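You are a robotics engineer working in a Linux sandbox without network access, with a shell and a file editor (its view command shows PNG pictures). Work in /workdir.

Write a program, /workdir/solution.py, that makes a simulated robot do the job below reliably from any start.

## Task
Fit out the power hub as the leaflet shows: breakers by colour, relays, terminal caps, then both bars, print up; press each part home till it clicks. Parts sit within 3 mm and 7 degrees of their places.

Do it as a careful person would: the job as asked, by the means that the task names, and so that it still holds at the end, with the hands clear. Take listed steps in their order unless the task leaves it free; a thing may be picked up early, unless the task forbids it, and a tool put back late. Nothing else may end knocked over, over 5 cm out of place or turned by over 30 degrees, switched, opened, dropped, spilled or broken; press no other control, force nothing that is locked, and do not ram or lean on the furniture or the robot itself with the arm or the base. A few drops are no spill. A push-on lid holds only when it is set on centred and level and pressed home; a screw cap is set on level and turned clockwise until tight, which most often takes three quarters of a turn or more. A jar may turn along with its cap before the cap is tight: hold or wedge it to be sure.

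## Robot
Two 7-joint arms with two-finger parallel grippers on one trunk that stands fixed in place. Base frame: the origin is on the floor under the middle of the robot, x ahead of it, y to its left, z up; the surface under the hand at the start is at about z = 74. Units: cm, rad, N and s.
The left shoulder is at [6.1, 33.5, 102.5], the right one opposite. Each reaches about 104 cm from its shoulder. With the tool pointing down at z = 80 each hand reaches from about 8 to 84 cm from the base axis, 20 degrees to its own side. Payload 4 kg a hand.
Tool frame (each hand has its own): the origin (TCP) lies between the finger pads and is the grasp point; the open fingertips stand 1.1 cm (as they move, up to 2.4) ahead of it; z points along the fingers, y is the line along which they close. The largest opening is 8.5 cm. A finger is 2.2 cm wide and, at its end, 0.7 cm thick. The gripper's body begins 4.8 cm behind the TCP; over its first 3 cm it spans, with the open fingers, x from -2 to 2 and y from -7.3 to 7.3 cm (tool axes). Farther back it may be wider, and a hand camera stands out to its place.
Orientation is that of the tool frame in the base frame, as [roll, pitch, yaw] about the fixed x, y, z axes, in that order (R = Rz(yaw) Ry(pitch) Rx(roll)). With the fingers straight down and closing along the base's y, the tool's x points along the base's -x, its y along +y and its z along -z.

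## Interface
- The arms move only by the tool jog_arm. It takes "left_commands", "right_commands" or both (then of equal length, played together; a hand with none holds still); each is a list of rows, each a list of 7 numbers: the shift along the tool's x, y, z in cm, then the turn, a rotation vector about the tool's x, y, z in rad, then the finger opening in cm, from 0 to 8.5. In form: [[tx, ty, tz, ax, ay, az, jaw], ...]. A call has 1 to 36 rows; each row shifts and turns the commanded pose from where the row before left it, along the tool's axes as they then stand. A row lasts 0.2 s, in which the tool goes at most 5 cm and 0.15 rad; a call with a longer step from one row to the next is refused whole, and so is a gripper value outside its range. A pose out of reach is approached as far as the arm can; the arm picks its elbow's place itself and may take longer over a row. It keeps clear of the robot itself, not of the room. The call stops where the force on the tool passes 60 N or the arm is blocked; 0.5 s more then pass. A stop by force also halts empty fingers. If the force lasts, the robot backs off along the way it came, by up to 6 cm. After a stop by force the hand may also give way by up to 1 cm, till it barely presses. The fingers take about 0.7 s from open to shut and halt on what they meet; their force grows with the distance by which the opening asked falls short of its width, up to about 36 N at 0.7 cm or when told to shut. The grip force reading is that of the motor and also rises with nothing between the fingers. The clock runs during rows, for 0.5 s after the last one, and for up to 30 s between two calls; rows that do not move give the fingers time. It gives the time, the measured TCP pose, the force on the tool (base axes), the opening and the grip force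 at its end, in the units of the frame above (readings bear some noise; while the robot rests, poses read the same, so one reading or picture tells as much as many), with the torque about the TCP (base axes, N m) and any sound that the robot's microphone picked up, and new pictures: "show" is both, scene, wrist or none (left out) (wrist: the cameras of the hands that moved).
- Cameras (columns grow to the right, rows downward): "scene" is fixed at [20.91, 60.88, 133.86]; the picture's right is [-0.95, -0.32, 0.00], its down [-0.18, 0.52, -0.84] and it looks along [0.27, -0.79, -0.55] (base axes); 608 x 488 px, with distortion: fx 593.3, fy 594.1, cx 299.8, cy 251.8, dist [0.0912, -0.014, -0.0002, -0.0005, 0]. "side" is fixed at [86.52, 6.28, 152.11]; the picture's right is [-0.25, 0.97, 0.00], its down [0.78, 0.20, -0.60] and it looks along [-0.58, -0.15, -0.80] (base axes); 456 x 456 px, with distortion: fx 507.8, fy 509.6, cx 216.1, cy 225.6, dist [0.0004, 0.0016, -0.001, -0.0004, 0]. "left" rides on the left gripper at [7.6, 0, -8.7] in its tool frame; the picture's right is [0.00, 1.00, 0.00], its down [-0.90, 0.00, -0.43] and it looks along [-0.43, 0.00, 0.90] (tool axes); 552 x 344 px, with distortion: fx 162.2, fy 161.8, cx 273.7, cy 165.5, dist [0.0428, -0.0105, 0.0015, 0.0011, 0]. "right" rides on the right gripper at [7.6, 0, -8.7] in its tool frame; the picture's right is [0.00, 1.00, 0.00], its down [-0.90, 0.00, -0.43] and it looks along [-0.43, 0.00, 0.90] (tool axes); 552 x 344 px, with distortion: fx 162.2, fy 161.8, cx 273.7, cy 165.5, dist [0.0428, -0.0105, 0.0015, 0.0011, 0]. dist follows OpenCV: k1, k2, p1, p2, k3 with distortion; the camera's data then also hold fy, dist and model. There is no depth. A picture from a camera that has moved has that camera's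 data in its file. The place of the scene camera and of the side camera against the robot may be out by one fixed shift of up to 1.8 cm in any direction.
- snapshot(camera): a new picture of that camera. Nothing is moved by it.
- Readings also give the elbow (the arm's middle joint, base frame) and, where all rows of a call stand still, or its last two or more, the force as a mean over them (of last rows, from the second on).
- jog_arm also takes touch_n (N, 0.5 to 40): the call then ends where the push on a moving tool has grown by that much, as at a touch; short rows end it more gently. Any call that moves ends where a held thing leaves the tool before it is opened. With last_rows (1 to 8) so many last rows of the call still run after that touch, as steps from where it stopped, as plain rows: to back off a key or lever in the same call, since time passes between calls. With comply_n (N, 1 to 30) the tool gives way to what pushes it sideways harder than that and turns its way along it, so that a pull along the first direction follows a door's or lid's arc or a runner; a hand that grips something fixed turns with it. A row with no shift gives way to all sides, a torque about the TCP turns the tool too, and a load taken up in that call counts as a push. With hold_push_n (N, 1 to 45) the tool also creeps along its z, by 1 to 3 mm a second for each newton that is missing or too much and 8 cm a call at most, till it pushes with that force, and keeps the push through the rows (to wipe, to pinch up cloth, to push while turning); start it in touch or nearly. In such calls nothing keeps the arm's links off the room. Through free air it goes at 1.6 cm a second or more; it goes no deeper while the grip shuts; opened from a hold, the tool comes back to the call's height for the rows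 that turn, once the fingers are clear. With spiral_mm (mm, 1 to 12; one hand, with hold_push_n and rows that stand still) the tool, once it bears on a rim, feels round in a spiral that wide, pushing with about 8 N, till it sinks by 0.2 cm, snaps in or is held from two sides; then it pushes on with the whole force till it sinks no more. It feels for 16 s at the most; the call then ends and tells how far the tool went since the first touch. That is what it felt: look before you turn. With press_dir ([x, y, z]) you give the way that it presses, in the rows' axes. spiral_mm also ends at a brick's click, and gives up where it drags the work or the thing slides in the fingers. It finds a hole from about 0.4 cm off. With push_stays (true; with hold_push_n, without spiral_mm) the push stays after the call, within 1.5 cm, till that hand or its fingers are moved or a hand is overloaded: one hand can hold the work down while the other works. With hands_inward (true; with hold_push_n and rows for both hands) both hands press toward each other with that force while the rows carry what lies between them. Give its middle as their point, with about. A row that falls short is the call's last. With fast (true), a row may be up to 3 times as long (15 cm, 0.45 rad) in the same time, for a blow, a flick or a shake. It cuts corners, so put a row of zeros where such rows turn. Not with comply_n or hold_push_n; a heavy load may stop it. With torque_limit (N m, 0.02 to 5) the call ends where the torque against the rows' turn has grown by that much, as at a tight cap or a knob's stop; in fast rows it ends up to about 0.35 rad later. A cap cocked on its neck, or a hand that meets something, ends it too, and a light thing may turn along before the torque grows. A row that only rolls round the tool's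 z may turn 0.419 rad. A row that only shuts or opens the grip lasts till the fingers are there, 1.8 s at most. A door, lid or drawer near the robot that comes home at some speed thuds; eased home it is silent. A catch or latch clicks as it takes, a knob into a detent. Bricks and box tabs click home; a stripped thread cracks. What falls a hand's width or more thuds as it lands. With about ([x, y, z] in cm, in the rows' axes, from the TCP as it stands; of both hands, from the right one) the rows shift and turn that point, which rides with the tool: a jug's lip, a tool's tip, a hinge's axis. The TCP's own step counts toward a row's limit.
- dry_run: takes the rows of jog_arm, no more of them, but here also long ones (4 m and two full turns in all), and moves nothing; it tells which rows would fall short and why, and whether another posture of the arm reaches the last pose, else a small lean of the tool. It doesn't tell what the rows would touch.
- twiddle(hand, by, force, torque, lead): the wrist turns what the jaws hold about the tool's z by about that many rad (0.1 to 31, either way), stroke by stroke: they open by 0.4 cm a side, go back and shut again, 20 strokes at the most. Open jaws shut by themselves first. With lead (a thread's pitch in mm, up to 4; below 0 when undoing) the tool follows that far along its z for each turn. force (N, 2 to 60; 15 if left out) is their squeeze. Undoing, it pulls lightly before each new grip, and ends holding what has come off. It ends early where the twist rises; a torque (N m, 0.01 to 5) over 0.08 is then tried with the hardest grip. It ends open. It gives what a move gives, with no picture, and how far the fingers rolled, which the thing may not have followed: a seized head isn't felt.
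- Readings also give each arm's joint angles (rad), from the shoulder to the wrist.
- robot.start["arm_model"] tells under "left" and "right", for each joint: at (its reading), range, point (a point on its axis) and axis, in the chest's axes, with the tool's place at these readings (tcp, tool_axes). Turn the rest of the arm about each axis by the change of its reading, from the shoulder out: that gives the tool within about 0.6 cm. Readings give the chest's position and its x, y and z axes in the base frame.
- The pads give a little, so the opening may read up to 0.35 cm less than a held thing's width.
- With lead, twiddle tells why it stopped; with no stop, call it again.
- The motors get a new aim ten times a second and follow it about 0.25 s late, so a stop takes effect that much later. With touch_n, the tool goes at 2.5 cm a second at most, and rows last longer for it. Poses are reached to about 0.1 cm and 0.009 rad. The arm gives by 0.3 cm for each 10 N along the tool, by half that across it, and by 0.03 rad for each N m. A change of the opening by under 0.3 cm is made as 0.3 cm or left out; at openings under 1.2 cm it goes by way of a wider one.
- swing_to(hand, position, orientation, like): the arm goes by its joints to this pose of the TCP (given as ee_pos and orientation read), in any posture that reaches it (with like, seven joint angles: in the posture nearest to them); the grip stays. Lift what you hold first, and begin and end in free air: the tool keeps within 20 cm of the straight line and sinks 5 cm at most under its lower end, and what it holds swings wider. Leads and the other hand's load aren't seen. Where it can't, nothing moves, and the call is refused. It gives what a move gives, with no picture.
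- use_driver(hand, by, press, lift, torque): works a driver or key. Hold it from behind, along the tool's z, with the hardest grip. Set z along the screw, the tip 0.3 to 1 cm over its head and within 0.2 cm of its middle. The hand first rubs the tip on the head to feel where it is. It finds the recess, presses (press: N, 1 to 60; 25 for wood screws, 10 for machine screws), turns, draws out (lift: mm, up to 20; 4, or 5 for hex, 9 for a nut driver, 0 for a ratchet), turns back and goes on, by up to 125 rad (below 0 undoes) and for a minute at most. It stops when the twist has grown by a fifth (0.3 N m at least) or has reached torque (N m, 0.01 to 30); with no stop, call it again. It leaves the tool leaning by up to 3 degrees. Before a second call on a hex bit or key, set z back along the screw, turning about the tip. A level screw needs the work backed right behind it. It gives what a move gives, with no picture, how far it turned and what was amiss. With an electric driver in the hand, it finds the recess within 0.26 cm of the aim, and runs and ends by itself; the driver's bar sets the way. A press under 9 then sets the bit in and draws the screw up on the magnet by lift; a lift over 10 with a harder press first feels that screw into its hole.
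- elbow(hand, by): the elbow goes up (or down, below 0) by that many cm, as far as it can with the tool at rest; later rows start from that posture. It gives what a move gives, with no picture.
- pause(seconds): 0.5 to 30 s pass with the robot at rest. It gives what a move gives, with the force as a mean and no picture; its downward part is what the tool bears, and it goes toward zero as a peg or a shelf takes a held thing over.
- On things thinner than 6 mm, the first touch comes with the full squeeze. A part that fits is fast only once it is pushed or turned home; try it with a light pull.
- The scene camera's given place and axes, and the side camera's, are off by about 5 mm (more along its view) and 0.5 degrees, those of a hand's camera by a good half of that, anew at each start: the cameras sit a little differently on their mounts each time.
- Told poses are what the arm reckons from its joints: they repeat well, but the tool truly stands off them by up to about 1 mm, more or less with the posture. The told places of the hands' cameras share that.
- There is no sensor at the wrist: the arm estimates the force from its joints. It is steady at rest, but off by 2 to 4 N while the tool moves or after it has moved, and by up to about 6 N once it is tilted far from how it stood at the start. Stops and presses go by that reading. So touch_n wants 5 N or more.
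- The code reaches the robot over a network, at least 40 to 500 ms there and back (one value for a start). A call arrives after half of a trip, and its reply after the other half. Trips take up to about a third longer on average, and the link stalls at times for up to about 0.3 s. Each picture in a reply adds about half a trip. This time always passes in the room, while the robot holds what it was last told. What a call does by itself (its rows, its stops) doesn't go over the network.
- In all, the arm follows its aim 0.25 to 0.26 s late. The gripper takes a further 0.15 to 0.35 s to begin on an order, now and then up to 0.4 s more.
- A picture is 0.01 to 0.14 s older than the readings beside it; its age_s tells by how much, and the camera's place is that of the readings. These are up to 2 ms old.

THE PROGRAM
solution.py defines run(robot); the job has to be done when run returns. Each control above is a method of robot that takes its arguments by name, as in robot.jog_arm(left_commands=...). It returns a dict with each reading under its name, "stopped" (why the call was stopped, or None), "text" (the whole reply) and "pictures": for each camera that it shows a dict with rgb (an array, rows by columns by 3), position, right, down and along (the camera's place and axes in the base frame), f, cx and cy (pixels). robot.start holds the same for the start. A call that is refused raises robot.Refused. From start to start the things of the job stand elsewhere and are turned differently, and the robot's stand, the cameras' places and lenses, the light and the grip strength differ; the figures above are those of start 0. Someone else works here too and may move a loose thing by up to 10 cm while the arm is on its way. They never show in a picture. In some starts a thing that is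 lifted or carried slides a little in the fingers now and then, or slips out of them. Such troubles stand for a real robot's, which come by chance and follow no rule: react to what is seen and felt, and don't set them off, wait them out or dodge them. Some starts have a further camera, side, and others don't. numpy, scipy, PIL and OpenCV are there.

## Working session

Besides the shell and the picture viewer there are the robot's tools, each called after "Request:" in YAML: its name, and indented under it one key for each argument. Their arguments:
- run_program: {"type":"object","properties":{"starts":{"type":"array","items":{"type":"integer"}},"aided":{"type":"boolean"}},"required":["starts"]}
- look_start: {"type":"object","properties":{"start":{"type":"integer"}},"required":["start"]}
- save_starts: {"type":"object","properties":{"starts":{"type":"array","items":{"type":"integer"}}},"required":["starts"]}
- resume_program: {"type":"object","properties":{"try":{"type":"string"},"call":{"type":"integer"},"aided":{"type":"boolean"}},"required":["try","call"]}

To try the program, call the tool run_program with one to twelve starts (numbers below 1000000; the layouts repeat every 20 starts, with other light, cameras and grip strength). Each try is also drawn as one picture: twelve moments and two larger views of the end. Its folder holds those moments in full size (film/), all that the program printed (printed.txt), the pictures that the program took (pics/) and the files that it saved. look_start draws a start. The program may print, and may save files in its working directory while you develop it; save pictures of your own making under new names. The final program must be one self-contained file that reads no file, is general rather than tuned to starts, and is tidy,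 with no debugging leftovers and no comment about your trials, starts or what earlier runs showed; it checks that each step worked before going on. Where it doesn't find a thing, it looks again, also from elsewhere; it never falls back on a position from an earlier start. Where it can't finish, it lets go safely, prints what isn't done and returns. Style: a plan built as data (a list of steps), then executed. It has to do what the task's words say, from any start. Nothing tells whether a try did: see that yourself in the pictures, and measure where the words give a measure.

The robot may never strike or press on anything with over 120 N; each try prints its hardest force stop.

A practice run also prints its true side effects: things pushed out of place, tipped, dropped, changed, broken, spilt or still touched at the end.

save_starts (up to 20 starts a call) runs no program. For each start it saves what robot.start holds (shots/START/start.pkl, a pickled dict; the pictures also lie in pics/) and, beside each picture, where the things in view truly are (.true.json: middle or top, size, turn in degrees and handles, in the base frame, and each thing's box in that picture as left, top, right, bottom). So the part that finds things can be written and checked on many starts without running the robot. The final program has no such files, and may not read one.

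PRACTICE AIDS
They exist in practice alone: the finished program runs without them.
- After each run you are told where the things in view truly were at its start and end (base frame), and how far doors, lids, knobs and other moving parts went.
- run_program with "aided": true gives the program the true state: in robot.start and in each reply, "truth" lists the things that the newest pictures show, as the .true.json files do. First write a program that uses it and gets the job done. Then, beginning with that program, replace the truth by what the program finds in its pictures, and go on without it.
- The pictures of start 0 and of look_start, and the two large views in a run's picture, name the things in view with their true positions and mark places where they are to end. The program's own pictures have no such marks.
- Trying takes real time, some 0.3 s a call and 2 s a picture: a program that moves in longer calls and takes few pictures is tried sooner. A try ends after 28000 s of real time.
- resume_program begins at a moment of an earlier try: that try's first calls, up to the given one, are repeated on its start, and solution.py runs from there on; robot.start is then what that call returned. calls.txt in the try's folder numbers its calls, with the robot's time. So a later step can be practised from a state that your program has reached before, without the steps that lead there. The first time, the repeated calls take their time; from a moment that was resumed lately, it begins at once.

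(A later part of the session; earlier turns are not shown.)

Request:
run_program:
  starts: [9,13,18,16,17,8,4,5]
  aided: true

```text
start 9: the program ran to its end; ended at 577 s after 276 calls; force stops 0; side effects: none; picture: runs/011_start9/film.png
truly, at the start (base frame, cm): relay middle [68.1, 22.0, 76.5], turned 6.0 degrees; relay middle [62.0, -19.4, 76.5], turned 11.0 degrees; orange breaker middle [58.5, 21.0, 76.4], turned 6.0 degrees; green breaker middle [44.8, -22.7, 76.4], turned 11.0 degrees; orange breaker middle [46.6, 19.6, 76.4], turned 6.0 degrees; yellow breaker middle [52.6, -21.2, 76.4], turned 11.0 degrees; green breaker middle [40.8, -23.4, 76.4], turned 11.0 degrees; yellow breaker middle [50.6, 20.1, 76.4], turned 6.0 degrees; orange breaker middle [56.5, -20.4, 76.4], turned 11.0 degrees; green breaker middle [54.6, 20.5, 76.4], turned 6.0 degrees; orange breaker middle [62.5, 21.4, 76.4], turned 6.0 degrees; yellow breaker middle [48.7, -21.9, 76.4], turned 11.0 degrees; black terminal cap middle [40.2, 1.7, 75.0], turned -104.0 degrees; retaining bar middle [48.5, -1.5, 74.5], turned -110.0 degrees; red terminal cap middle [45.4, 11.5, 75.0], turned -53.0 degrees; retaining bar middle [54.5, 6.6, 74.5], turned -90.0 degrees
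truly, at the end (base frame, cm): relay middle [65.5, 5.2, 77.9], turned 90.0 degrees; relay middle [59.5, 5.2, 77.9], turned 90.0 degrees; orange breaker middle [65.5, -2.4, 77.7], turned -90.0 degrees; green breaker middle [59.5, -9.6, 77.7], turned 90.0 degrees; orange breaker middle [59.5, 0.0, 77.7], turned -91.0 degrees; yellow breaker middle [65.5, -9.6, 77.7], turned 90.0 degrees; green breaker middle [65.5, -4.8, 77.7], turned 90.0 degrees; yellow breaker middle [65.5, 0.0, 77.7], turned -90.0 degrees; orange breaker middle [65.5, -7.2, 77.7], turned 90.0 degrees; green breaker middle [59.5, -2.4, 77.7], turned -90.0 degrees; orange breaker middle [59.5, -4.8, 77.7], turned -90.0 degrees; yellow breaker middle [59.5, -7.2, 77.7], turned 90.0 degrees; black terminal cap middle [59.5, 9.3, 78.2], turned -43.0 degrees; retaining bar middle [59.5, -4.8, 80.0], turned -90.0 degrees; red terminal cap middle [65.5, 9.3, 78.2], turned 8.0 degrees; retaining bar middle [65.5, -4.8, 80.0], turned -90.0 degrees
The hub is fitted out.
 calls 276 clock 577.1

start 13: the program ran to its end; ended at 540 s after 257 calls; force stops 0; side effects: none; picture: runs/011_start13/film.png
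truly, at the start (base frame, cm): relay middle [57.8, 17.8, 76.5], turned -9.0 degrees; relay middle [56.3, -24.2, 76.5], turned 9.0 degrees; orange breaker middle [48.4, 19.3, 76.4], turned -9.0 degrees; green breaker middle [38.9, -26.9, 76.4], turned 9.0 degrees; orange breaker middle [36.5, 21.2, 76.4], turned -9.0 degrees; yellow breaker middle [46.8, -25.7, 76.4], turned 9.0 degrees; green breaker middle [35.0, -27.5, 76.4], turned 9.0 degrees; yellow breaker middle [40.5, 20.6, 76.4], turned -9.0 degrees; orange breaker middle [50.8, -25.1, 76.4], turned 9.0 degrees; green breaker middle [44.4, 19.9, 76.4], turned -9.0 degrees; orange breaker middle [52.3, 18.7, 76.4], turned -9.0 degrees; yellow breaker middle [42.9, -26.3, 76.4], turned 9.0 degrees; black terminal cap middle [28.8, -26.0, 75.0], turned -159.0 degrees; retaining bar middle [32.9, -9.0, 74.5], turned -100.0 degrees; red terminal cap middle [37.8, 5.9, 75.0], turned -152.0 degrees; retaining bar middle [40.3, -8.3, 74.5], turned -105.0 degrees
truly, at the end (base frame, cm): relay middle [49.5, 0.2, 77.9], turned 90.0 degrees; relay middle [55.5, 0.2, 77.9], turned 90.0 degrees; orange breaker middle [49.5, -5.0, 77.7], turned -90.0 degrees; green breaker middle [49.5, -14.6, 77.7], turned 90.0 degrees; orange breaker middle [49.5, -9.8, 77.7], turned -90.0 degrees; yellow breaker middle [49.5, -12.2, 77.7], turned 90.0 degrees; green breaker middle [55.5, -9.8, 77.7], turned 90.0 degrees; yellow breaker middle [55.5, -5.0, 77.7], turned -90.0 degrees; orange breaker middle [55.5, -12.2, 77.7], turned 90.0 degrees; green breaker middle [49.5, -7.4, 77.7], turned -90.0 degrees; orange breaker middle [55.5, -7.4, 77.7], turned -90.0 degrees; yellow breaker middle [55.5, -14.6, 77.7], turned 90.0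 degrees; black terminal cap middle [49.5, 4.3, 78.2], turned 109.0 degrees; retaining bar middle [55.5, -9.8, 80.0], turned -90.0 degrees; red terminal cap middle [55.5, 4.3, 78.2], turned -92.0 degrees; retaining bar middle [49.5, -9.8, 80.0], turned -90.0 degrees
The hub is fitted out.
 calls 257 clock 540.2

start 18: the program ran to its end; ended at 602 s after 262 calls; force stops 0; side effects: none; picture: runs/011_start18/film.png
truly, at the start (base frame, cm): relay middle [67.3, 17.1, 76.5], turned 7.0 degrees; relay middle [69.5, -27.3, 76.5], turned 0.0 degrees; orange breaker middle [57.8, 16.0, 76.4], turned 7.0 degrees; green breaker middle [51.9, -27.3, 76.4], turned 0.0 degrees; orange breaker middle [45.9, 14.6, 76.4], turned 7.0 degrees; yellow breaker middle [59.9, -27.3, 76.4], turned 0.0 degrees; green breaker middle [47.9, -27.3, 76.4], turned 0.0 degrees; yellow breaker middle [49.9, 15.1, 76.4], turned 7.0 degrees; orange breaker middle [63.9, -27.3, 76.4], turned 0.0 degrees; green breaker middle [53.8, 15.5, 76.4], turned 7.0 degrees; orange breaker middle [61.8, 16.4, 76.4], turned 7.0 degrees; yellow breaker middle [55.9, -27.3, 76.4], turned 0.0 degrees; black terminal cap middle [41.0, -26.2, 75.0], turned -170.0 degrees; retaining bar middle [41.1, -6.9, 74.5], turned 104.0 degrees; red terminal cap middle [47.8, 3.7, 75.0], turned 137.0 degrees; retaining bar middle [51.3, -9.5, 74.5], turned -116.0 degrees
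truly, at the end (base frame, cm): relay middle [59.5, 0.2, 77.9], turned 90.0 degrees; relay middle [65.5, 0.2, 77.9], turned 90.0 degrees; orange breaker middle [59.5, -5.0, 77.7], turned -90.0 degrees; green breaker middle [65.5, -9.8, 77.7], turned 90.0 degrees; orange breaker middle [65.5, -7.4, 77.7], turned -90.0 degrees; yellow breaker middle [65.5, -14.6, 77.7], turned 90.0 degrees; green breaker middle [59.5, -14.6, 77.7], turned 90.0 degrees; yellow breaker middle [65.5, -5.0, 77.7], turned -91.0 degrees; orange breaker middle [65.5, -12.2, 77.7], turned 90.0 degrees; green breaker middle [59.5, -7.4, 77.7], turned -90.0 degrees; orange breaker middle [59.5, -9.8, 77.7], turned -90.0 degrees; yellow breaker middle [59.5, -12.2, 77.7], turned 90.0 degrees; black terminal cap middle [59.5, 4.3, 78.2], turned 129.0 degrees; retaining bar middle [65.5, -9.8, 80.0], turned 90.0 degrees; red terminal cap middle [65.5, 4.3, 78.2], turned -161.0 degrees; retaining bar middle [59.5, -9.8, 80.0], turned -90.0 degrees
The hub is fitted out.
 calls 262 clock 601.5

start 16: the program ran to its end; ended at 593 s after 296 calls; force stops 0; side effects: none; picture: runs/011_start16/film.png
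truly, at the start (base frame, cm): relay middle [79.4, 19.7, 76.5], turned 8.0 degrees; relay middle [71.1, -25.5, 76.5], turned -13.0 degrees; orange breaker middle [69.9, 18.4, 76.4], turned 8.0 degrees; green breaker middle [53.9, -21.6, 76.4], turned -13.0 degrees; orange breaker middle [58.0, 16.8, 76.4], turned 8.0 degrees; yellow breaker middle [61.7, -23.3, 76.4], turned -13.0 degrees; green breaker middle [50.0, -20.7, 76.4], turned -13.0 degrees; yellow breaker middle [62.0, 17.3, 76.4], turned 8.0 degrees; orange breaker middle [65.6, -24.2, 76.4], turned -13.0 degrees; green breaker middle [65.9, 17.9, 76.4], turned 8.0 degrees; orange breaker middle [73.8, 18.9, 76.4], turned 8.0 degrees; yellow breaker middle [57.8, -22.5, 76.4], turned -13.0 degrees; black terminal cap middle [48.4, -9.3, 75.0], turned 109.0 degrees; retaining bar middle [53.5, -6.6, 74.5], turned -98.0 degrees; red terminal cap middle [52.1, 6.7, 75.0], turned -17.0 degrees; retaining bar middle [61.1, -0.1, 74.5], turned -83.0 degrees
truly, at the end (base frame, cm): relay middle [69.5, 0.2, 77.9], turned -90.0 degrees; relay middle [75.5, 0.2, 77.9], turned 90.0 degrees; orange breaker middle [69.5, -9.8, 77.7], turned -89.0 degrees; green breaker middle [75.5, -9.8, 77.7], turned 90.0 degrees; orange breaker middle [75.5, -7.4, 77.7], turned -89.0 degrees; yellow breaker middle [75.5, -14.6, 77.7], turned 91.0 degrees; green breaker middle [69.5, -14.6, 77.7], turned 90.0 degrees; yellow breaker middle [75.5, -5.0, 77.7], turned -90.0 degrees; orange breaker middle [75.5, -12.2, 77.7], turned 90.0 degrees; green breaker middle [69.5, -7.4, 77.7], turned -90.0 degrees; orange breaker middle [69.5, -5.0, 77.7], turned 90.0 degrees; yellow breaker middle [69.5, -12.2, 77.7], turned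 90.0 degrees; black terminal cap middle [69.5, 4.3, 78.2], turned 22.0 degrees; retaining bar middle [75.5, -9.8, 80.0], turned -90.0 degrees; red terminal cap middle [75.5, 4.3, 78.2], turned 106.0 degrees; retaining bar middle [69.5, -9.8, 80.0], turned -90.0 degrees
Could not fit the black cap at 10.3 in the near row: the black part isn't where it was
The hub is fitted out.
 calls 296 clock 593.3

start 17: the program ran to its end; ended at 613 s after 292 calls; force stops 0; side effects: none; picture: runs/011_start17/film.png
truly, at the start (base frame, cm): relay middle [74.6, 20.8, 76.5], turned 11.0 degrees; relay middle [72.8, -25.9, 76.5], turned -1.0 degrees; orange breaker middle [65.2, 18.9, 76.4], turned 11.0 degrees; green breaker middle [55.2, -25.7, 76.4], turned -1.0 degrees; orange breaker middle [53.4, 16.5, 76.4], turned 11.0 degrees; yellow breaker middle [63.2, -25.8, 76.4], turned -1.0 degrees; green breaker middle [51.2, -25.7, 76.4], turned -1.0 degrees; yellow breaker middle [57.3, 17.3, 76.4], turned 11.0 degrees; orange breaker middle [67.2, -25.9, 76.4], turned -1.0 degrees; green breaker middle [61.2, 18.1, 76.4], turned 11.0 degrees; orange breaker middle [69.1, 19.7, 76.4], turned 11.0 degrees; yellow breaker middle [59.2, -25.8, 76.4], turned -1.0 degrees; black terminal cap middle [52.8, -18.4, 75.0], turned -99.0 degrees; retaining bar middle [46.6, -12.2, 74.5], turned -97.0 degrees; red terminal cap middle [55.4, 9.2, 75.0], turned -83.0 degrees; retaining bar middle [56.2, -6.2, 74.5], turned -99.0 degrees
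truly, at the end (base frame, cm): relay middle [64.5, 0.2, 77.9], turned 90.0 degrees; relay middle [70.5, 0.2, 77.9], turned 90.0 degrees; orange breaker middle [64.5, -5.0, 77.7], turned -89.0 degrees; green breaker middle [64.5, -14.6, 77.7], turned 90.0 degrees; orange breaker middle [70.5, -7.4, 77.7], turned 90.0 degrees; yellow breaker middle [70.5, -14.6, 77.7], turned 90.0 degrees; green breaker middle [70.5, -9.8, 77.7], turned 90.0 degrees; yellow breaker middle [70.5, -5.0, 77.7], turned -90.0 degrees; orange breaker middle [70.5, -12.2, 77.7], turned 90.0 degrees; green breaker middle [64.5, -7.4, 77.7], turned -90.0 degrees; orange breaker middle [64.5, -9.8, 77.7], turned -89.0 degrees; yellow breaker middle [64.5, -12.2, 77.7], turned 90.0 degrees; black terminal cap middle [64.5, 4.3, 78.2], turned 172.0 degrees; retaining bar middle [64.5, -9.8, 80.0], turned -90.0 degrees; red terminal cap middle [70.5, 4.3, 78.2], turned 40.0 degrees; retaining bar middle [70.5, -9.8, 80.0], turned -90.0 degrees
Could not fit the white bar at -3.8 in the far row: the fingers met something on the way down
The hub is fitted out.
 calls 292 clock 612.6

start 8: the program ran to its end; ended at 572 s after 282 calls; force stops 0; side effects: none; picture: runs/011_start8/film.png
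truly, at the start (base frame, cm): relay middle [67.4, 25.0, 76.5], turned 11.0 degrees; relay middle [70.9, -21.2, 76.5], turned 4.0 degrees; orange breaker middle [58.0, 23.1, 76.4], turned 11.0 degrees; green breaker middle [53.4, -22.5, 76.4], turned 4.0 degrees; orange breaker middle [46.3, 20.7, 76.4], turned 11.0 degrees; yellow breaker middle [61.4, -21.9, 76.4], turned 4.0 degrees; green breaker middle [49.4, -22.8, 76.4], turned 4.0 degrees; yellow breaker middle [50.2, 21.5, 76.4], turned 11.0 degrees; orange breaker middle [65.4, -21.6, 76.4], turned 4.0 degrees; green breaker middle [54.1, 22.3, 76.4], turned 11.0 degrees; orange breaker middle [62.0, 23.9, 76.4], turned 11.0 degrees; yellow breaker middle [57.4, -22.2, 76.4], turned 4.0 degrees; black terminal cap middle [54.7, -14.4, 75.0], turned -113.0 degrees; retaining bar middle [50.9, 0.4, 74.5], turned -92.0 degrees; red terminal cap middle [46.6, 6.0, 75.0], turned -19.0 degrees; retaining bar middle [56.0, -2.0, 74.5], turned -86.0 degrees
truly, at the end (base frame, cm): relay middle [70.5, 5.2, 77.9], turned 90.0 degrees; relay middle [64.5, 5.2, 77.9], turned 90.0 degrees; orange breaker middle [64.5, -4.8, 77.7], turned -89.0 degrees; green breaker middle [64.5, -9.6, 77.7], turned 90.0 degrees; orange breaker middle [70.5, -2.4, 77.7], turned -90.0 degrees; yellow breaker middle [70.5, -9.6, 77.7], turned 90.0 degrees; green breaker middle [70.5, -4.8, 77.7], turned 90.0 degrees; yellow breaker middle [70.5, 0.0, 77.7], turned -90.0 degrees; orange breaker middle [70.5, -7.2, 77.7], turned 90.0 degrees; green breaker middle [64.5, -2.4, 77.7], turned -90.0 degrees; orange breaker middle [64.5, 0.0, 77.7], turned -90.0 degrees; yellow breaker middle [64.5, -7.2, 77.7], turned 90.0 degrees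; black terminal cap middle [64.5, 9.3, 78.2], turned -49.0 degrees; retaining bar middle [64.5, -4.8, 80.0], turned -90.0 degrees; red terminal cap middle [70.5, 9.3, 78.2], turned 31.0 degrees; retaining bar middle [70.5, -4.8, 80.0], turned -90.0 degrees
Could not fit the white bar at -3.8 in the near row: the white part isn't where it was
The hub is fitted out.
 calls 282 clock 572.3

start 4: the program ran to its end; ended at 473 s after 217 calls; force stops 0; side effects: none; picture: runs/011_start4/film.png
truly, at the start (base frame, cm): relay middle [52.1, 24.8, 76.5], turned -17.0 degrees; relay middle [57.6, -16.9, 76.5], turned -16.0 degrees; orange breaker middle [42.9, 27.5, 76.4], turned -17.0 degrees; green breaker middle [40.7, -12.0, 76.4], turned -16.0 degrees; orange breaker middle [31.4, 31.0, 76.4], turned -17.0 degrees; yellow breaker middle [48.4, -14.2, 76.4], turned -16.0 degrees; green breaker middle [36.9, -10.9, 76.4], turned -16.0 degrees; yellow breaker middle [35.2, 29.8, 76.4], turned -17.0 degrees; orange breaker middle [52.3, -15.3, 76.4], turned -16.0 degrees; green breaker middle [39.1, 28.7, 76.4], turned -17.0 degrees; orange breaker middle [46.7, 26.4, 76.4], turned -17.0 degrees; yellow breaker middle [44.6, -13.1, 76.4], turned -16.0 degrees; black terminal cap middle [29.7, -10.1, 75.0], turned -134.0 degrees; retaining bar middle [33.7, 3.5, 74.5], turned -91.0 degrees; red terminal cap middle [32.5, 15.9, 75.0], turned -82.0 degrees; retaining bar middle [37.2, 7.8, 74.5], turned 89.0 degrees
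truly, at the end (base frame, cm): relay middle [52.1, 24.8, 76.5], turned -17.0 degrees; relay middle [57.6, -16.9, 76.5], turned -16.0 degrees; orange breaker middle [49.5, 0.2, 77.7], turned -90.0 degrees; green breaker middle [49.5, -4.6, 77.7], turned 90.0 degrees; orange breaker middle [38.8, 11.8, 74.9], turned -170.0 degrees; yellow breaker middle [49.5, -2.2, 77.7], turned 90.0 degrees; green breaker middle [35.9, -1.6, 74.8], turned -69.0 degrees; yellow breaker middle [55.5, 5.0, 77.7], turned -90.0 degrees; orange breaker middle [52.2, -15.3, 76.4], turned -16.0 degrees; green breaker middle [49.5, 2.6, 77.7], turned -90.0 degrees; orange breaker middle [49.5, 5.0, 77.7], turned -90.0 degrees; yellow breaker middle [44.6, -13.1, 76.4], turned -16.0 degrees; black terminal cap middle [29.7, -10.1, 75.0], turned -134.0 degrees; retaining bar middle [33.6, 3.5, 74.5], turned -92.0 degrees; red terminal cap middle [32.5, 15.9, 75.0], turned -82.0 degrees; retaining bar middle [37.0, 7.9, 74.5], turned 91.0 degrees
was stopped: stopped in row 11 (left hand): the held thing left the tool; the commanded po
Could not fit the orange breaker at -3.8 in the near row: the fingers closed to 0.0 cm instead of 0.9
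Could not fit the orange breaker at -3.8 in the near row: the fingers closed to 0.0 cm instead of 0.9
Could not fit the green breaker at -8.6 in the near row: the fingers closed to 0.08 cm instead of 0.9
Could not fit the orange breaker at -1.4 in the far row: the fingers closed to 0.0 cm instead of 0.9
Could not fit the orange breaker at -1.4 in the far row: the fingers closed to 0.0 cm instead of 0.9
Could not fit the orange breaker at -1.4 in the far row: the fingers closed to 0.0 cm instead of 0.9
 calls 217 clock 472.5

start 5: the program ran to its end; ended at 581 s after 270 calls; force stops 0; side effects: none; picture: runs/011_start5/film.png
truly, at the start (base frame, cm): relay middle [64.6, 14.5, 76.5], turned -16.0 degrees; relay middle [57.0, -25.3, 76.5], turned 6.0 degrees; orange breaker middle [55.3, 17.2, 76.4], turned -16.0 degrees; green breaker middle [39.5, -27.1, 76.4], turned 6.0 degrees; orange breaker middle [43.8, 20.5, 76.4], turned -16.0 degrees; yellow breaker middle [47.5, -26.2, 76.4], turned 6.0 degrees; green breaker middle [35.5, -27.5, 76.4], turned 6.0 degrees; yellow breaker middle [47.7, 19.4, 76.4], turned -16.0 degrees; orange breaker middle [51.4, -25.8, 76.4], turned 6.0 degrees; green breaker middle [51.5, 18.3, 76.4], turned -16.0 degrees; orange breaker middle [59.2, 16.1, 76.4], turned -16.0 degrees; yellow breaker middle [43.5, -26.7, 76.4], turned 6.0 degrees; black terminal cap middle [33.8, -10.6, 75.0], turned 69.0 degrees; retaining bar middle [40.2, -8.3, 74.5], turned -87.0 degrees; red terminal cap middle [34.8, 6.2, 75.0], turned 129.0 degrees; retaining bar middle [45.9, -3.6, 74.5], turned -98.0 degrees
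truly, at the end (base frame, cm): relay middle [60.5, 0.2, 77.9], turned -90.0 degrees; relay middle [54.5, 0.2, 77.9], turned 90.0 degrees; orange breaker middle [60.5, -7.4, 77.7], turned -90.0 degrees; green breaker middle [60.5, -9.8, 77.7], turned 89.0 degrees; orange breaker middle [54.5, -9.8, 77.7], turned -90.0 degrees; yellow breaker middle [54.5, -12.2, 77.7], turned 91.0 degrees; green breaker middle [54.5, -14.6, 77.7], turned 90.0 degrees; yellow breaker middle [60.5, -5.0, 77.7], turned -90.0 degrees; orange breaker middle [60.5, -12.2, 77.7], turned 90.0 degrees; green breaker middle [54.5, -7.4, 77.7], turned -90.0 degrees; orange breaker middle [54.5, -5.0, 77.7], turned -90.0 degrees; yellow breaker middle [60.5, -14.6, 77.7], turned 90.0 degrees; black terminal cap middle [54.5, 4.3, 78.2], turned 7.0 degrees; retaining bar middle [60.5, -9.8, 80.0], turned -90.0 degrees; red terminal cap middle [60.5, 4.3, 78.2], turned 67.0 degrees; retaining bar middle [54.5, -9.8, 80.0], turned -90.0 degrees
The hub is fitted out.
 calls 270 clock 581.2
```

```bash
cd /workdir; ls; ls runs | tail -30; wc -l src/*.py; cat src/a_head.py src/b_hub.py
```

```text
dev
pics
runs
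shots
solution.py
src
start0
v
002_start15
003_start0
004_start0
005_start0
006_start0
007_start0
008_start0
009_start0
010_start1
010_start15
010_start16
010_start2
010_start3
010_start9
011_start13
011_start16
011_start17
011_start18
011_start4
011_start5
011_start8
011_start9
   78 src/a_head.py
  196 src/b_hub.py
  246 src/c_parts.py
  287 src/d_arm.py
  323 src/e_job.py
 1130 total
"""Fit out the power hub as its leaflet shows: breakers, relays, terminal caps, bars.

Lengths are in cm, angles in rad. The hub's own frame has u toward its far row
and v toward the terminals.
"""
import re
from collections import namedtuple

import cv2
import numpy as np
from scipy.optimize import least_squares, linear_sum_assignment
from scipy.spatial.transform import Rotation

# ------------------------------------------------------------------ the kit

TABLE = 74.0
DECK = TABLE + 3.2                      # top face of the hub
RACK = TABLE + 1.9                      # top face of a parts rack
PLATE = TABLE + 0.4                     # the hub's base plate
HUB_HALF = np.array([5.6, 12.0])
PLATE_HALF = np.array([6.9, 13.3])
NEAR, FAR = -3.0, 3.0                   # u of the two rows
BREAKER_V = (1.0, -1.4, -3.8, -6.2, -8.6)
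RELAY_V, STUD_V, BAR_V = 6.2, 10.3, -3.8
BAR_HOLE = 7.0                          # from the middle of a bar to each hole

# size: the body along u, v and z as it sits on the hub; blades: what stands out below it;
# rest, mouth, home: height of the body's top where it is laid out, where the part meets
# the mouth of its seat and where it is home; bite: how far down it the fingertips reach;
# enter: how far it is led into its seat before it is let go.
Kind = namedtuple("Kind", "name size blades rest mouth home bite enter")
BREAKER = Kind("breaker", (2.9, 0.9, 2.2), 1.2, RACK + 2.2, DECK + 3.4, DECK + 2.2, 1.0, 0.65)
RELAY = Kind("relay", (2.6, 2.6, 2.5), 1.2, RACK + 2.5, DECK + 3.7, DECK + 2.5, 1.0, 0.65)
CAP = Kind("cap", (2.2, 2.2, 2.0), 0.0, TABLE + 2.0, DECK + 3.3, DECK + 2.0, 1.2, 0.8)
BAR = Kind("bar", (1.6, 15.8, 1.0), 0.0, TABLE + 1.0, DECK + 4.2, DECK + 3.3, 0.8, 0.7)
KIND_OF = {"orange": BREAKER, "green": BREAKER, "yellow": BREAKER, "blue": RELAY,
           "red": CAP, "black": CAP, "white": BAR}

Seat = namedtuple("Seat", "colour u v")
LEAFLET = [
    [Seat(c, NEAR, v) for c, v in zip(("orange", "green", "orange", "yellow", "green"), BREAKER_V)],
    [Seat(c, FAR, v) for c, v in zip(("yellow", "orange", "green", "orange", "yellow"), BREAKER_V)],
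    [Seat("blue", FAR, RELAY_V), Seat("blue", NEAR, RELAY_V)],
    [Seat("red", FAR, STUD_V), Seat("black", NEAR, STUD_V)],
    [Seat("white", FAR, BAR_V), Seat("white", NEAR, BAR_V)],
]

# Dark slits on the hub's deck (u, v, length), and the middles of its printed marks.
SLITS = ([(u + du, v, 0.85) for u in (NEAR, FAR) for du in (-0.8, 0.8) for v in BREAKER_V]
         + [(u + du, RELAY_V + dv, 0.7) for u in (NEAR, FAR) for du in (-0.65, 0.65) for dv in (-0.8, 0.8)])
PRINTS = ([(u, v) for u in (-4.9, 4.9) for v in BREAKER_V]
          + [(0.0, v) for v in (6.9, 5.5, -0.8, -2.0, -3.2, -4.5, -5.8, -7.0)]
          + [(-1.1, STUD_V), (1.1, STUD_V)])

UP = np.array([0.0, 0.0, 1.0])


def spin(yaw):
    return Rotation.from_euler("z", yaw).as_matrix()


def wrap(angle, period=2 * np.pi):
    return (angle + period / 2) % period - period / 2


def ramp(x, zero, one):
    return np.clip((x - zero) / (one - zero), 0.0, 1.0)


class Hub(namedtuple("Hub", "x y yaw")):
    def point(self, u, v, z=DECK):
        c, s = np.cos(self.yaw), np.sin(self.yaw)
        return np.stack(np.broadcast_arrays(self.x + c * u - s * v, self.y + s * u + c * v, z), -1)

    def local(self, point):
        d = np.asarray(point)[..., :2] - (self.x, self.y)
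        return d @ spin(self.yaw)[:2, :2]


# ------------------------------------------------------------------ pictures

class View:
    """A picture with its camera; fix is the shift and turn by which the camera's mount is off."""

    def __init__(self, picture, fix=np.zeros(6), white=np.ones(3)):
        self.picture, self.white = picture, white
        left, _, right = np.linalg.svd(np.array([picture[k] for k in ("right", "down", "along")], float))
        told = left @ right
        self.axes = Rotation.from_rotvec(fix[3:]).as_matrix() @ told
        self.origin = np.asarray(picture["position"], float) + fix[:3] @ told
        self.focal = np.array([picture["f"], picture.get("fy", picture["f"])])
        self.centre = np.array([picture["cx"], picture["cy"]])
        self.dist = np.asarray(picture.get("dist", np.zeros(5)), float)
        self._rgb = None

    @property
    def rgb(self):
        if self._rgb is None:
            self._rgb = (self.picture["rgb"] / self.white).astype(np.float32)
        return self._rgb

    def project(self, points):
        q = (np.asarray(points, float) - self.origin) @ self.axes.T
        x, y = np.moveaxis(q[..., :2] / np.maximum(q[..., 2:], 1e-3), -1, 0)
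        r2 = x * x + y * y
        k1, k2, p1, p2, k3 = self.dist
        bounded = np.minimum(r2, 4.5)
        gain = 1 + bounded * (k1 + bounded * (k2 + bounded * k3))
        bent = np.stack([x * gain + 2 * p1 * x * y + p2 * (r2 + 2 * x * x),
                         y * gain + 2 * p2 * x * y + p1 * (r2 + 2 * y * y)], -1)
        return np.where(r2[..., None] < 4.5, bent * self.focal + self.centre, -999.0)

    def sample(self, image, pixels, outside=0.0):
        """The image at an array (rows, columns, 2) of pixel places."""
        return cv2.remap(image, pixels.astype(np.float32), None, cv2.INTER_LINEAR, borderValue=(outside,) * 4)

    def unhidden(self, pixels):
        """Which pixels lie in the part of the picture that the fingers never cover."""
        x, y = np.moveaxis((pixels - self.centre) / self.focal, -1, 0)
        height, width = self.picture["rgb"].shape[:2]
        inside = (pixels > 2).all(-1) & (pixels[..., 0] < width - 3) & (pixels[..., 1] < height - 3)
        return inside & (y < 0.06 + 0.3 * ramp(np.abs(x), 0.6, 1.0))


def grid(low, high, step):
    return np.meshgrid(*(np.arange(a, b + step / 2, step) for a, b in zip(low, high)), indexing="ij")


def peak(score):
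    """Place of a score map's highest value, finer than its cells, and that value."""
    at = np.array(np.unravel_index(score.argmax(), score.shape))
    fine = at.astype(float)
    for axis, step in enumerate(np.eye(2, dtype=int)):
        if not 0 < at[axis] < score.shape[axis] - 1:
            return fine, 0.0
        a, b, c = (score[tuple(at + k * step)] for k in (-1, 0, 1))
        fine[axis] += 0.5 * (a - c) / min(a - 2 * b + c, -1e-9)
    return fine, float(score.max())


# ------------------------------------------------------------------ finding the hub

DECK_CELL = 0.04
DECK_REACH = HUB_HALF + 1.2
DECK_U, DECK_V = grid(-DECK_REACH, DECK_REACH, DECK_CELL)


def drawn_slits():
    image = np.zeros(DECK_U.shape, np.float32)
    for u, v, length in SLITS:
        image += (ramp(np.abs(DECK_U - u), length / 2 + 0.02, length / 2 - 0.02)
                  * ramp(np.abs(DECK_V - v), 0.11, 0.07))
    return cv2.GaussianBlur(image, (0, 0), 0.09 / DECK_CELL)


def deck_marks(view, hub):
    """The deck as from above, with its dark marks bright; nan where it can't be seen."""
    pixels = view.project(hub.point(DECK_U, DECK_V))
    grey = cv2.GaussianBlur(view.sample(view.rgb, pixels).mean(2), (0, 0), 1.0)
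    ground = cv2.morphologyEx(grey, cv2.MORPH_CLOSE, np.ones((19, 19), np.uint8))
    return np.where(view.unhidden(pixels), 1 - grey / (ground + 1), np.nan).astype(np.float32)


def match_marks(view, hub, pattern, marks, search=0.3, least=0.75):
    """Those of the marks (u, v) that the view shows, and where they seem to lie on the deck."""
    image = deck_marks(view, hub)
    half, slack = round(0.62 / DECK_CELL), round(search / DECK_CELL)
    known, seen = [], []
    for mark in marks:
        i, j = np.round((np.array(mark[:2]) + DECK_REACH) / DECK_CELL).astype(int)
        wide = half + slack
        window = image[max(i - wide, 0):i + wide + 1, max(j - wide, 0):j + wide + 1]
        if window.shape != (2 * wide + 1,) * 2 or np.isnan(window).any():
            continue
        patch = pattern[i - half:i + half + 1, j - half:j + half + 1]
        at, score = peak(cv2.matchTemplate(window, patch, cv2.TM_CCOEFF_NORMED))
        if score > least:
            known.append(mark[:2])
            seen.append(mark[:2] + (at - slack) * DECK_CELL)
    return np.reshape(known, (-1, 2)), np.reshape(seen, (-1, 2))


def shifted_hub(hub, known, seen, about=(0.0, 0.0), stiffness=4.0):
    """The hub's pose that brings the marks to where they were seen, and how many agree.

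    A camera nearer or farther than told swells the deck; the pose is exact at the place about.
    """
    target = hub.point(*seen.T)[:, :2]

    def misfit(x):
        apart = Hub(*(hub + x[:3])).point(*(known + x[3] * (known - about)).T)[:, :2] - target
        return np.r_[apart.ravel(), x[2:] * stiffness]

    start = np.r_[-np.median(misfit(np.zeros(4))[:-2].reshape(-1, 2), 0), 0.0, 0.0]
    x = least_squares(misfit, start, loss="soft_l1", f_scale=0.03).x
    agreeing = np.linalg.norm(misfit(x)[:-2].reshape(-1, 2), axis=1) < 0.12
    return Hub(*(hub + x[:3])), int(agreeing.sum())


def lock_on_hub(view, hub):
    """A rough pose of the hub made exact by its slits, and how many of them confirm it."""
    pattern, slack = drawn_slits(), round(1.1 / DECK_CELL)
    best = (-1.0, hub)
    for turn in (0.0, -0.03, 0.03, -0.06, 0.06):
        turned = hub._replace(yaw=hub.yaw + turn)
        image = np.nan_to_num(deck_marks(view, turned))
        at, score = peak(cv2.matchTemplate(image, pattern[slack:-slack, slack:-slack], cv2.TM_CCOEFF_NORMED))
        if score > best[0]:
            best = (score, Hub(*turned.point(*(at - slack) * DECK_CELL)[:2], turned.yaw))
    known, seen = match_marks(view, best[1], pattern, SLITS, search=0.42, least=0.6)
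    return shifted_hub(best[1], known, seen, stiffness=0.5) if len(known) >= 6 else (hub, 0)


def guess_hub(view, count=4):
    """Rough poses of things that look like the hub: a grey deck in a dark rim on wood."""
    cell = 0.3
    x, y = grid((20, -45), (100, 45), cell)
    pixels = view.project(np.dstack([x, y, np.full(x.shape, DECK)]))
    rgb, seen = view.sample(view.rgb, pixels) + 4, view.unhidden(pixels)
    warmth, light = np.log(rgb[..., 0] / rgb[..., 2]), rgb.mean(2)
    wood_warmth, wood_light = np.percentile(warmth[seen], 75), np.percentile(light[seen], 75)
    neutral = ramp(wood_warmth - warmth, 0.2, 0.4) * seen
    deck = (neutral * ramp(light / wood_light, 0.45, 0.65) * ramp(light / wood_light, 1.45, 1.25)).astype(np.float32)
    wood = (ramp(wood_warmth - warmth, 0.3, 0.15) * seen).astype(np.float32)
    yaws = np.arange(-0.6, 0.61, 0.06)
    scores = []
    for yaw in yaws:
        u, v = np.moveaxis(np.abs(Hub(0, 0, yaw).local(np.dstack(grid((-18, -18), (18, 18), cell)))), -1, 0)
        out = np.maximum(u - HUB_HALF[0], v - HUB_HALF[1])
        inner, rim, outer = (mask.astype(np.float32) / mask.sum()
                             for mask in (out < 0, (out > 0) & (out < 1.2), (out > 1.8) & (out < 3.2)))
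        scores.append(cv2.filter2D(deck, -1, inner - rim, borderType=cv2.BORDER_CONSTANT)
                      + 0.5 * cv2.filter2D(wood, -1, outer, borderType=cv2.BORDER_CONSTANT))
    scores, guesses = np.array(scores), []
    for _ in range(count):
        k, i, j = np.unravel_index(scores.argmax(), scores.shape)
        guesses.append(Hub(x[i, j], y[i, j], yaws[k]))
        scores[:, np.hypot(x - x[i, j], y - y[i, j]) < 1.5] = 0
    return guesses


def calibrate(pictures, hub):
    """The camera's mounting error and the hub's pose from several views, or None if they disagree."""
    pattern, sightings = drawn_slits(), []
    for picture in pictures:
        view = View(picture)
        rough, count = lock_on_hub(view, hub)
        if count >= 8:
            known, seen = match_marks(view, rough, pattern, SLITS, search=0.42)
            sightings.append((picture, known, view.project(rough.point(*seen.T))))
    if len(sightings) < 3:
        return None

    def pixel_errors(x):
        errors = []
        for (picture, known, pixels), sag in zip(sightings, x[9:].reshape(-1, 3)):
            errors.append(View(picture, x[:6]).project(Hub(*x[6:9]).point(*known.T) + sag) - pixels)
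        return np.concatenate(errors).ravel()

    def misfit(x):
        return np.r_[pixel_errors(x) / 0.25, x[:3] / 0.5, x[3:6] / 0.008, x[9:] / 0.04]

    x = least_squares(misfit, np.r_[np.zeros(6), hub, np.zeros(3 * len(sightings))]).x
    x = least_squares(misfit, x, loss="soft_l1", f_scale=2.0).x
    if np.median(np.abs(pixel_errors(x))) > 0.5:
        return None
    return x[:6], Hub(*x[6:9])


def deck_white(views, hub):
    """The camera's colour cast, from the grey of the deck."""
    pixels = [view.project(hub.point(*grid((-4.5, -9), (4.5, 9), 0.5))) for view in views]
    grey = np.median(np.concatenate([view.sample(view.rgb, at)[view.unhidden(at)] for view, at in zip(views, pixels)]), 0)
    return grey / grey.mean()
```

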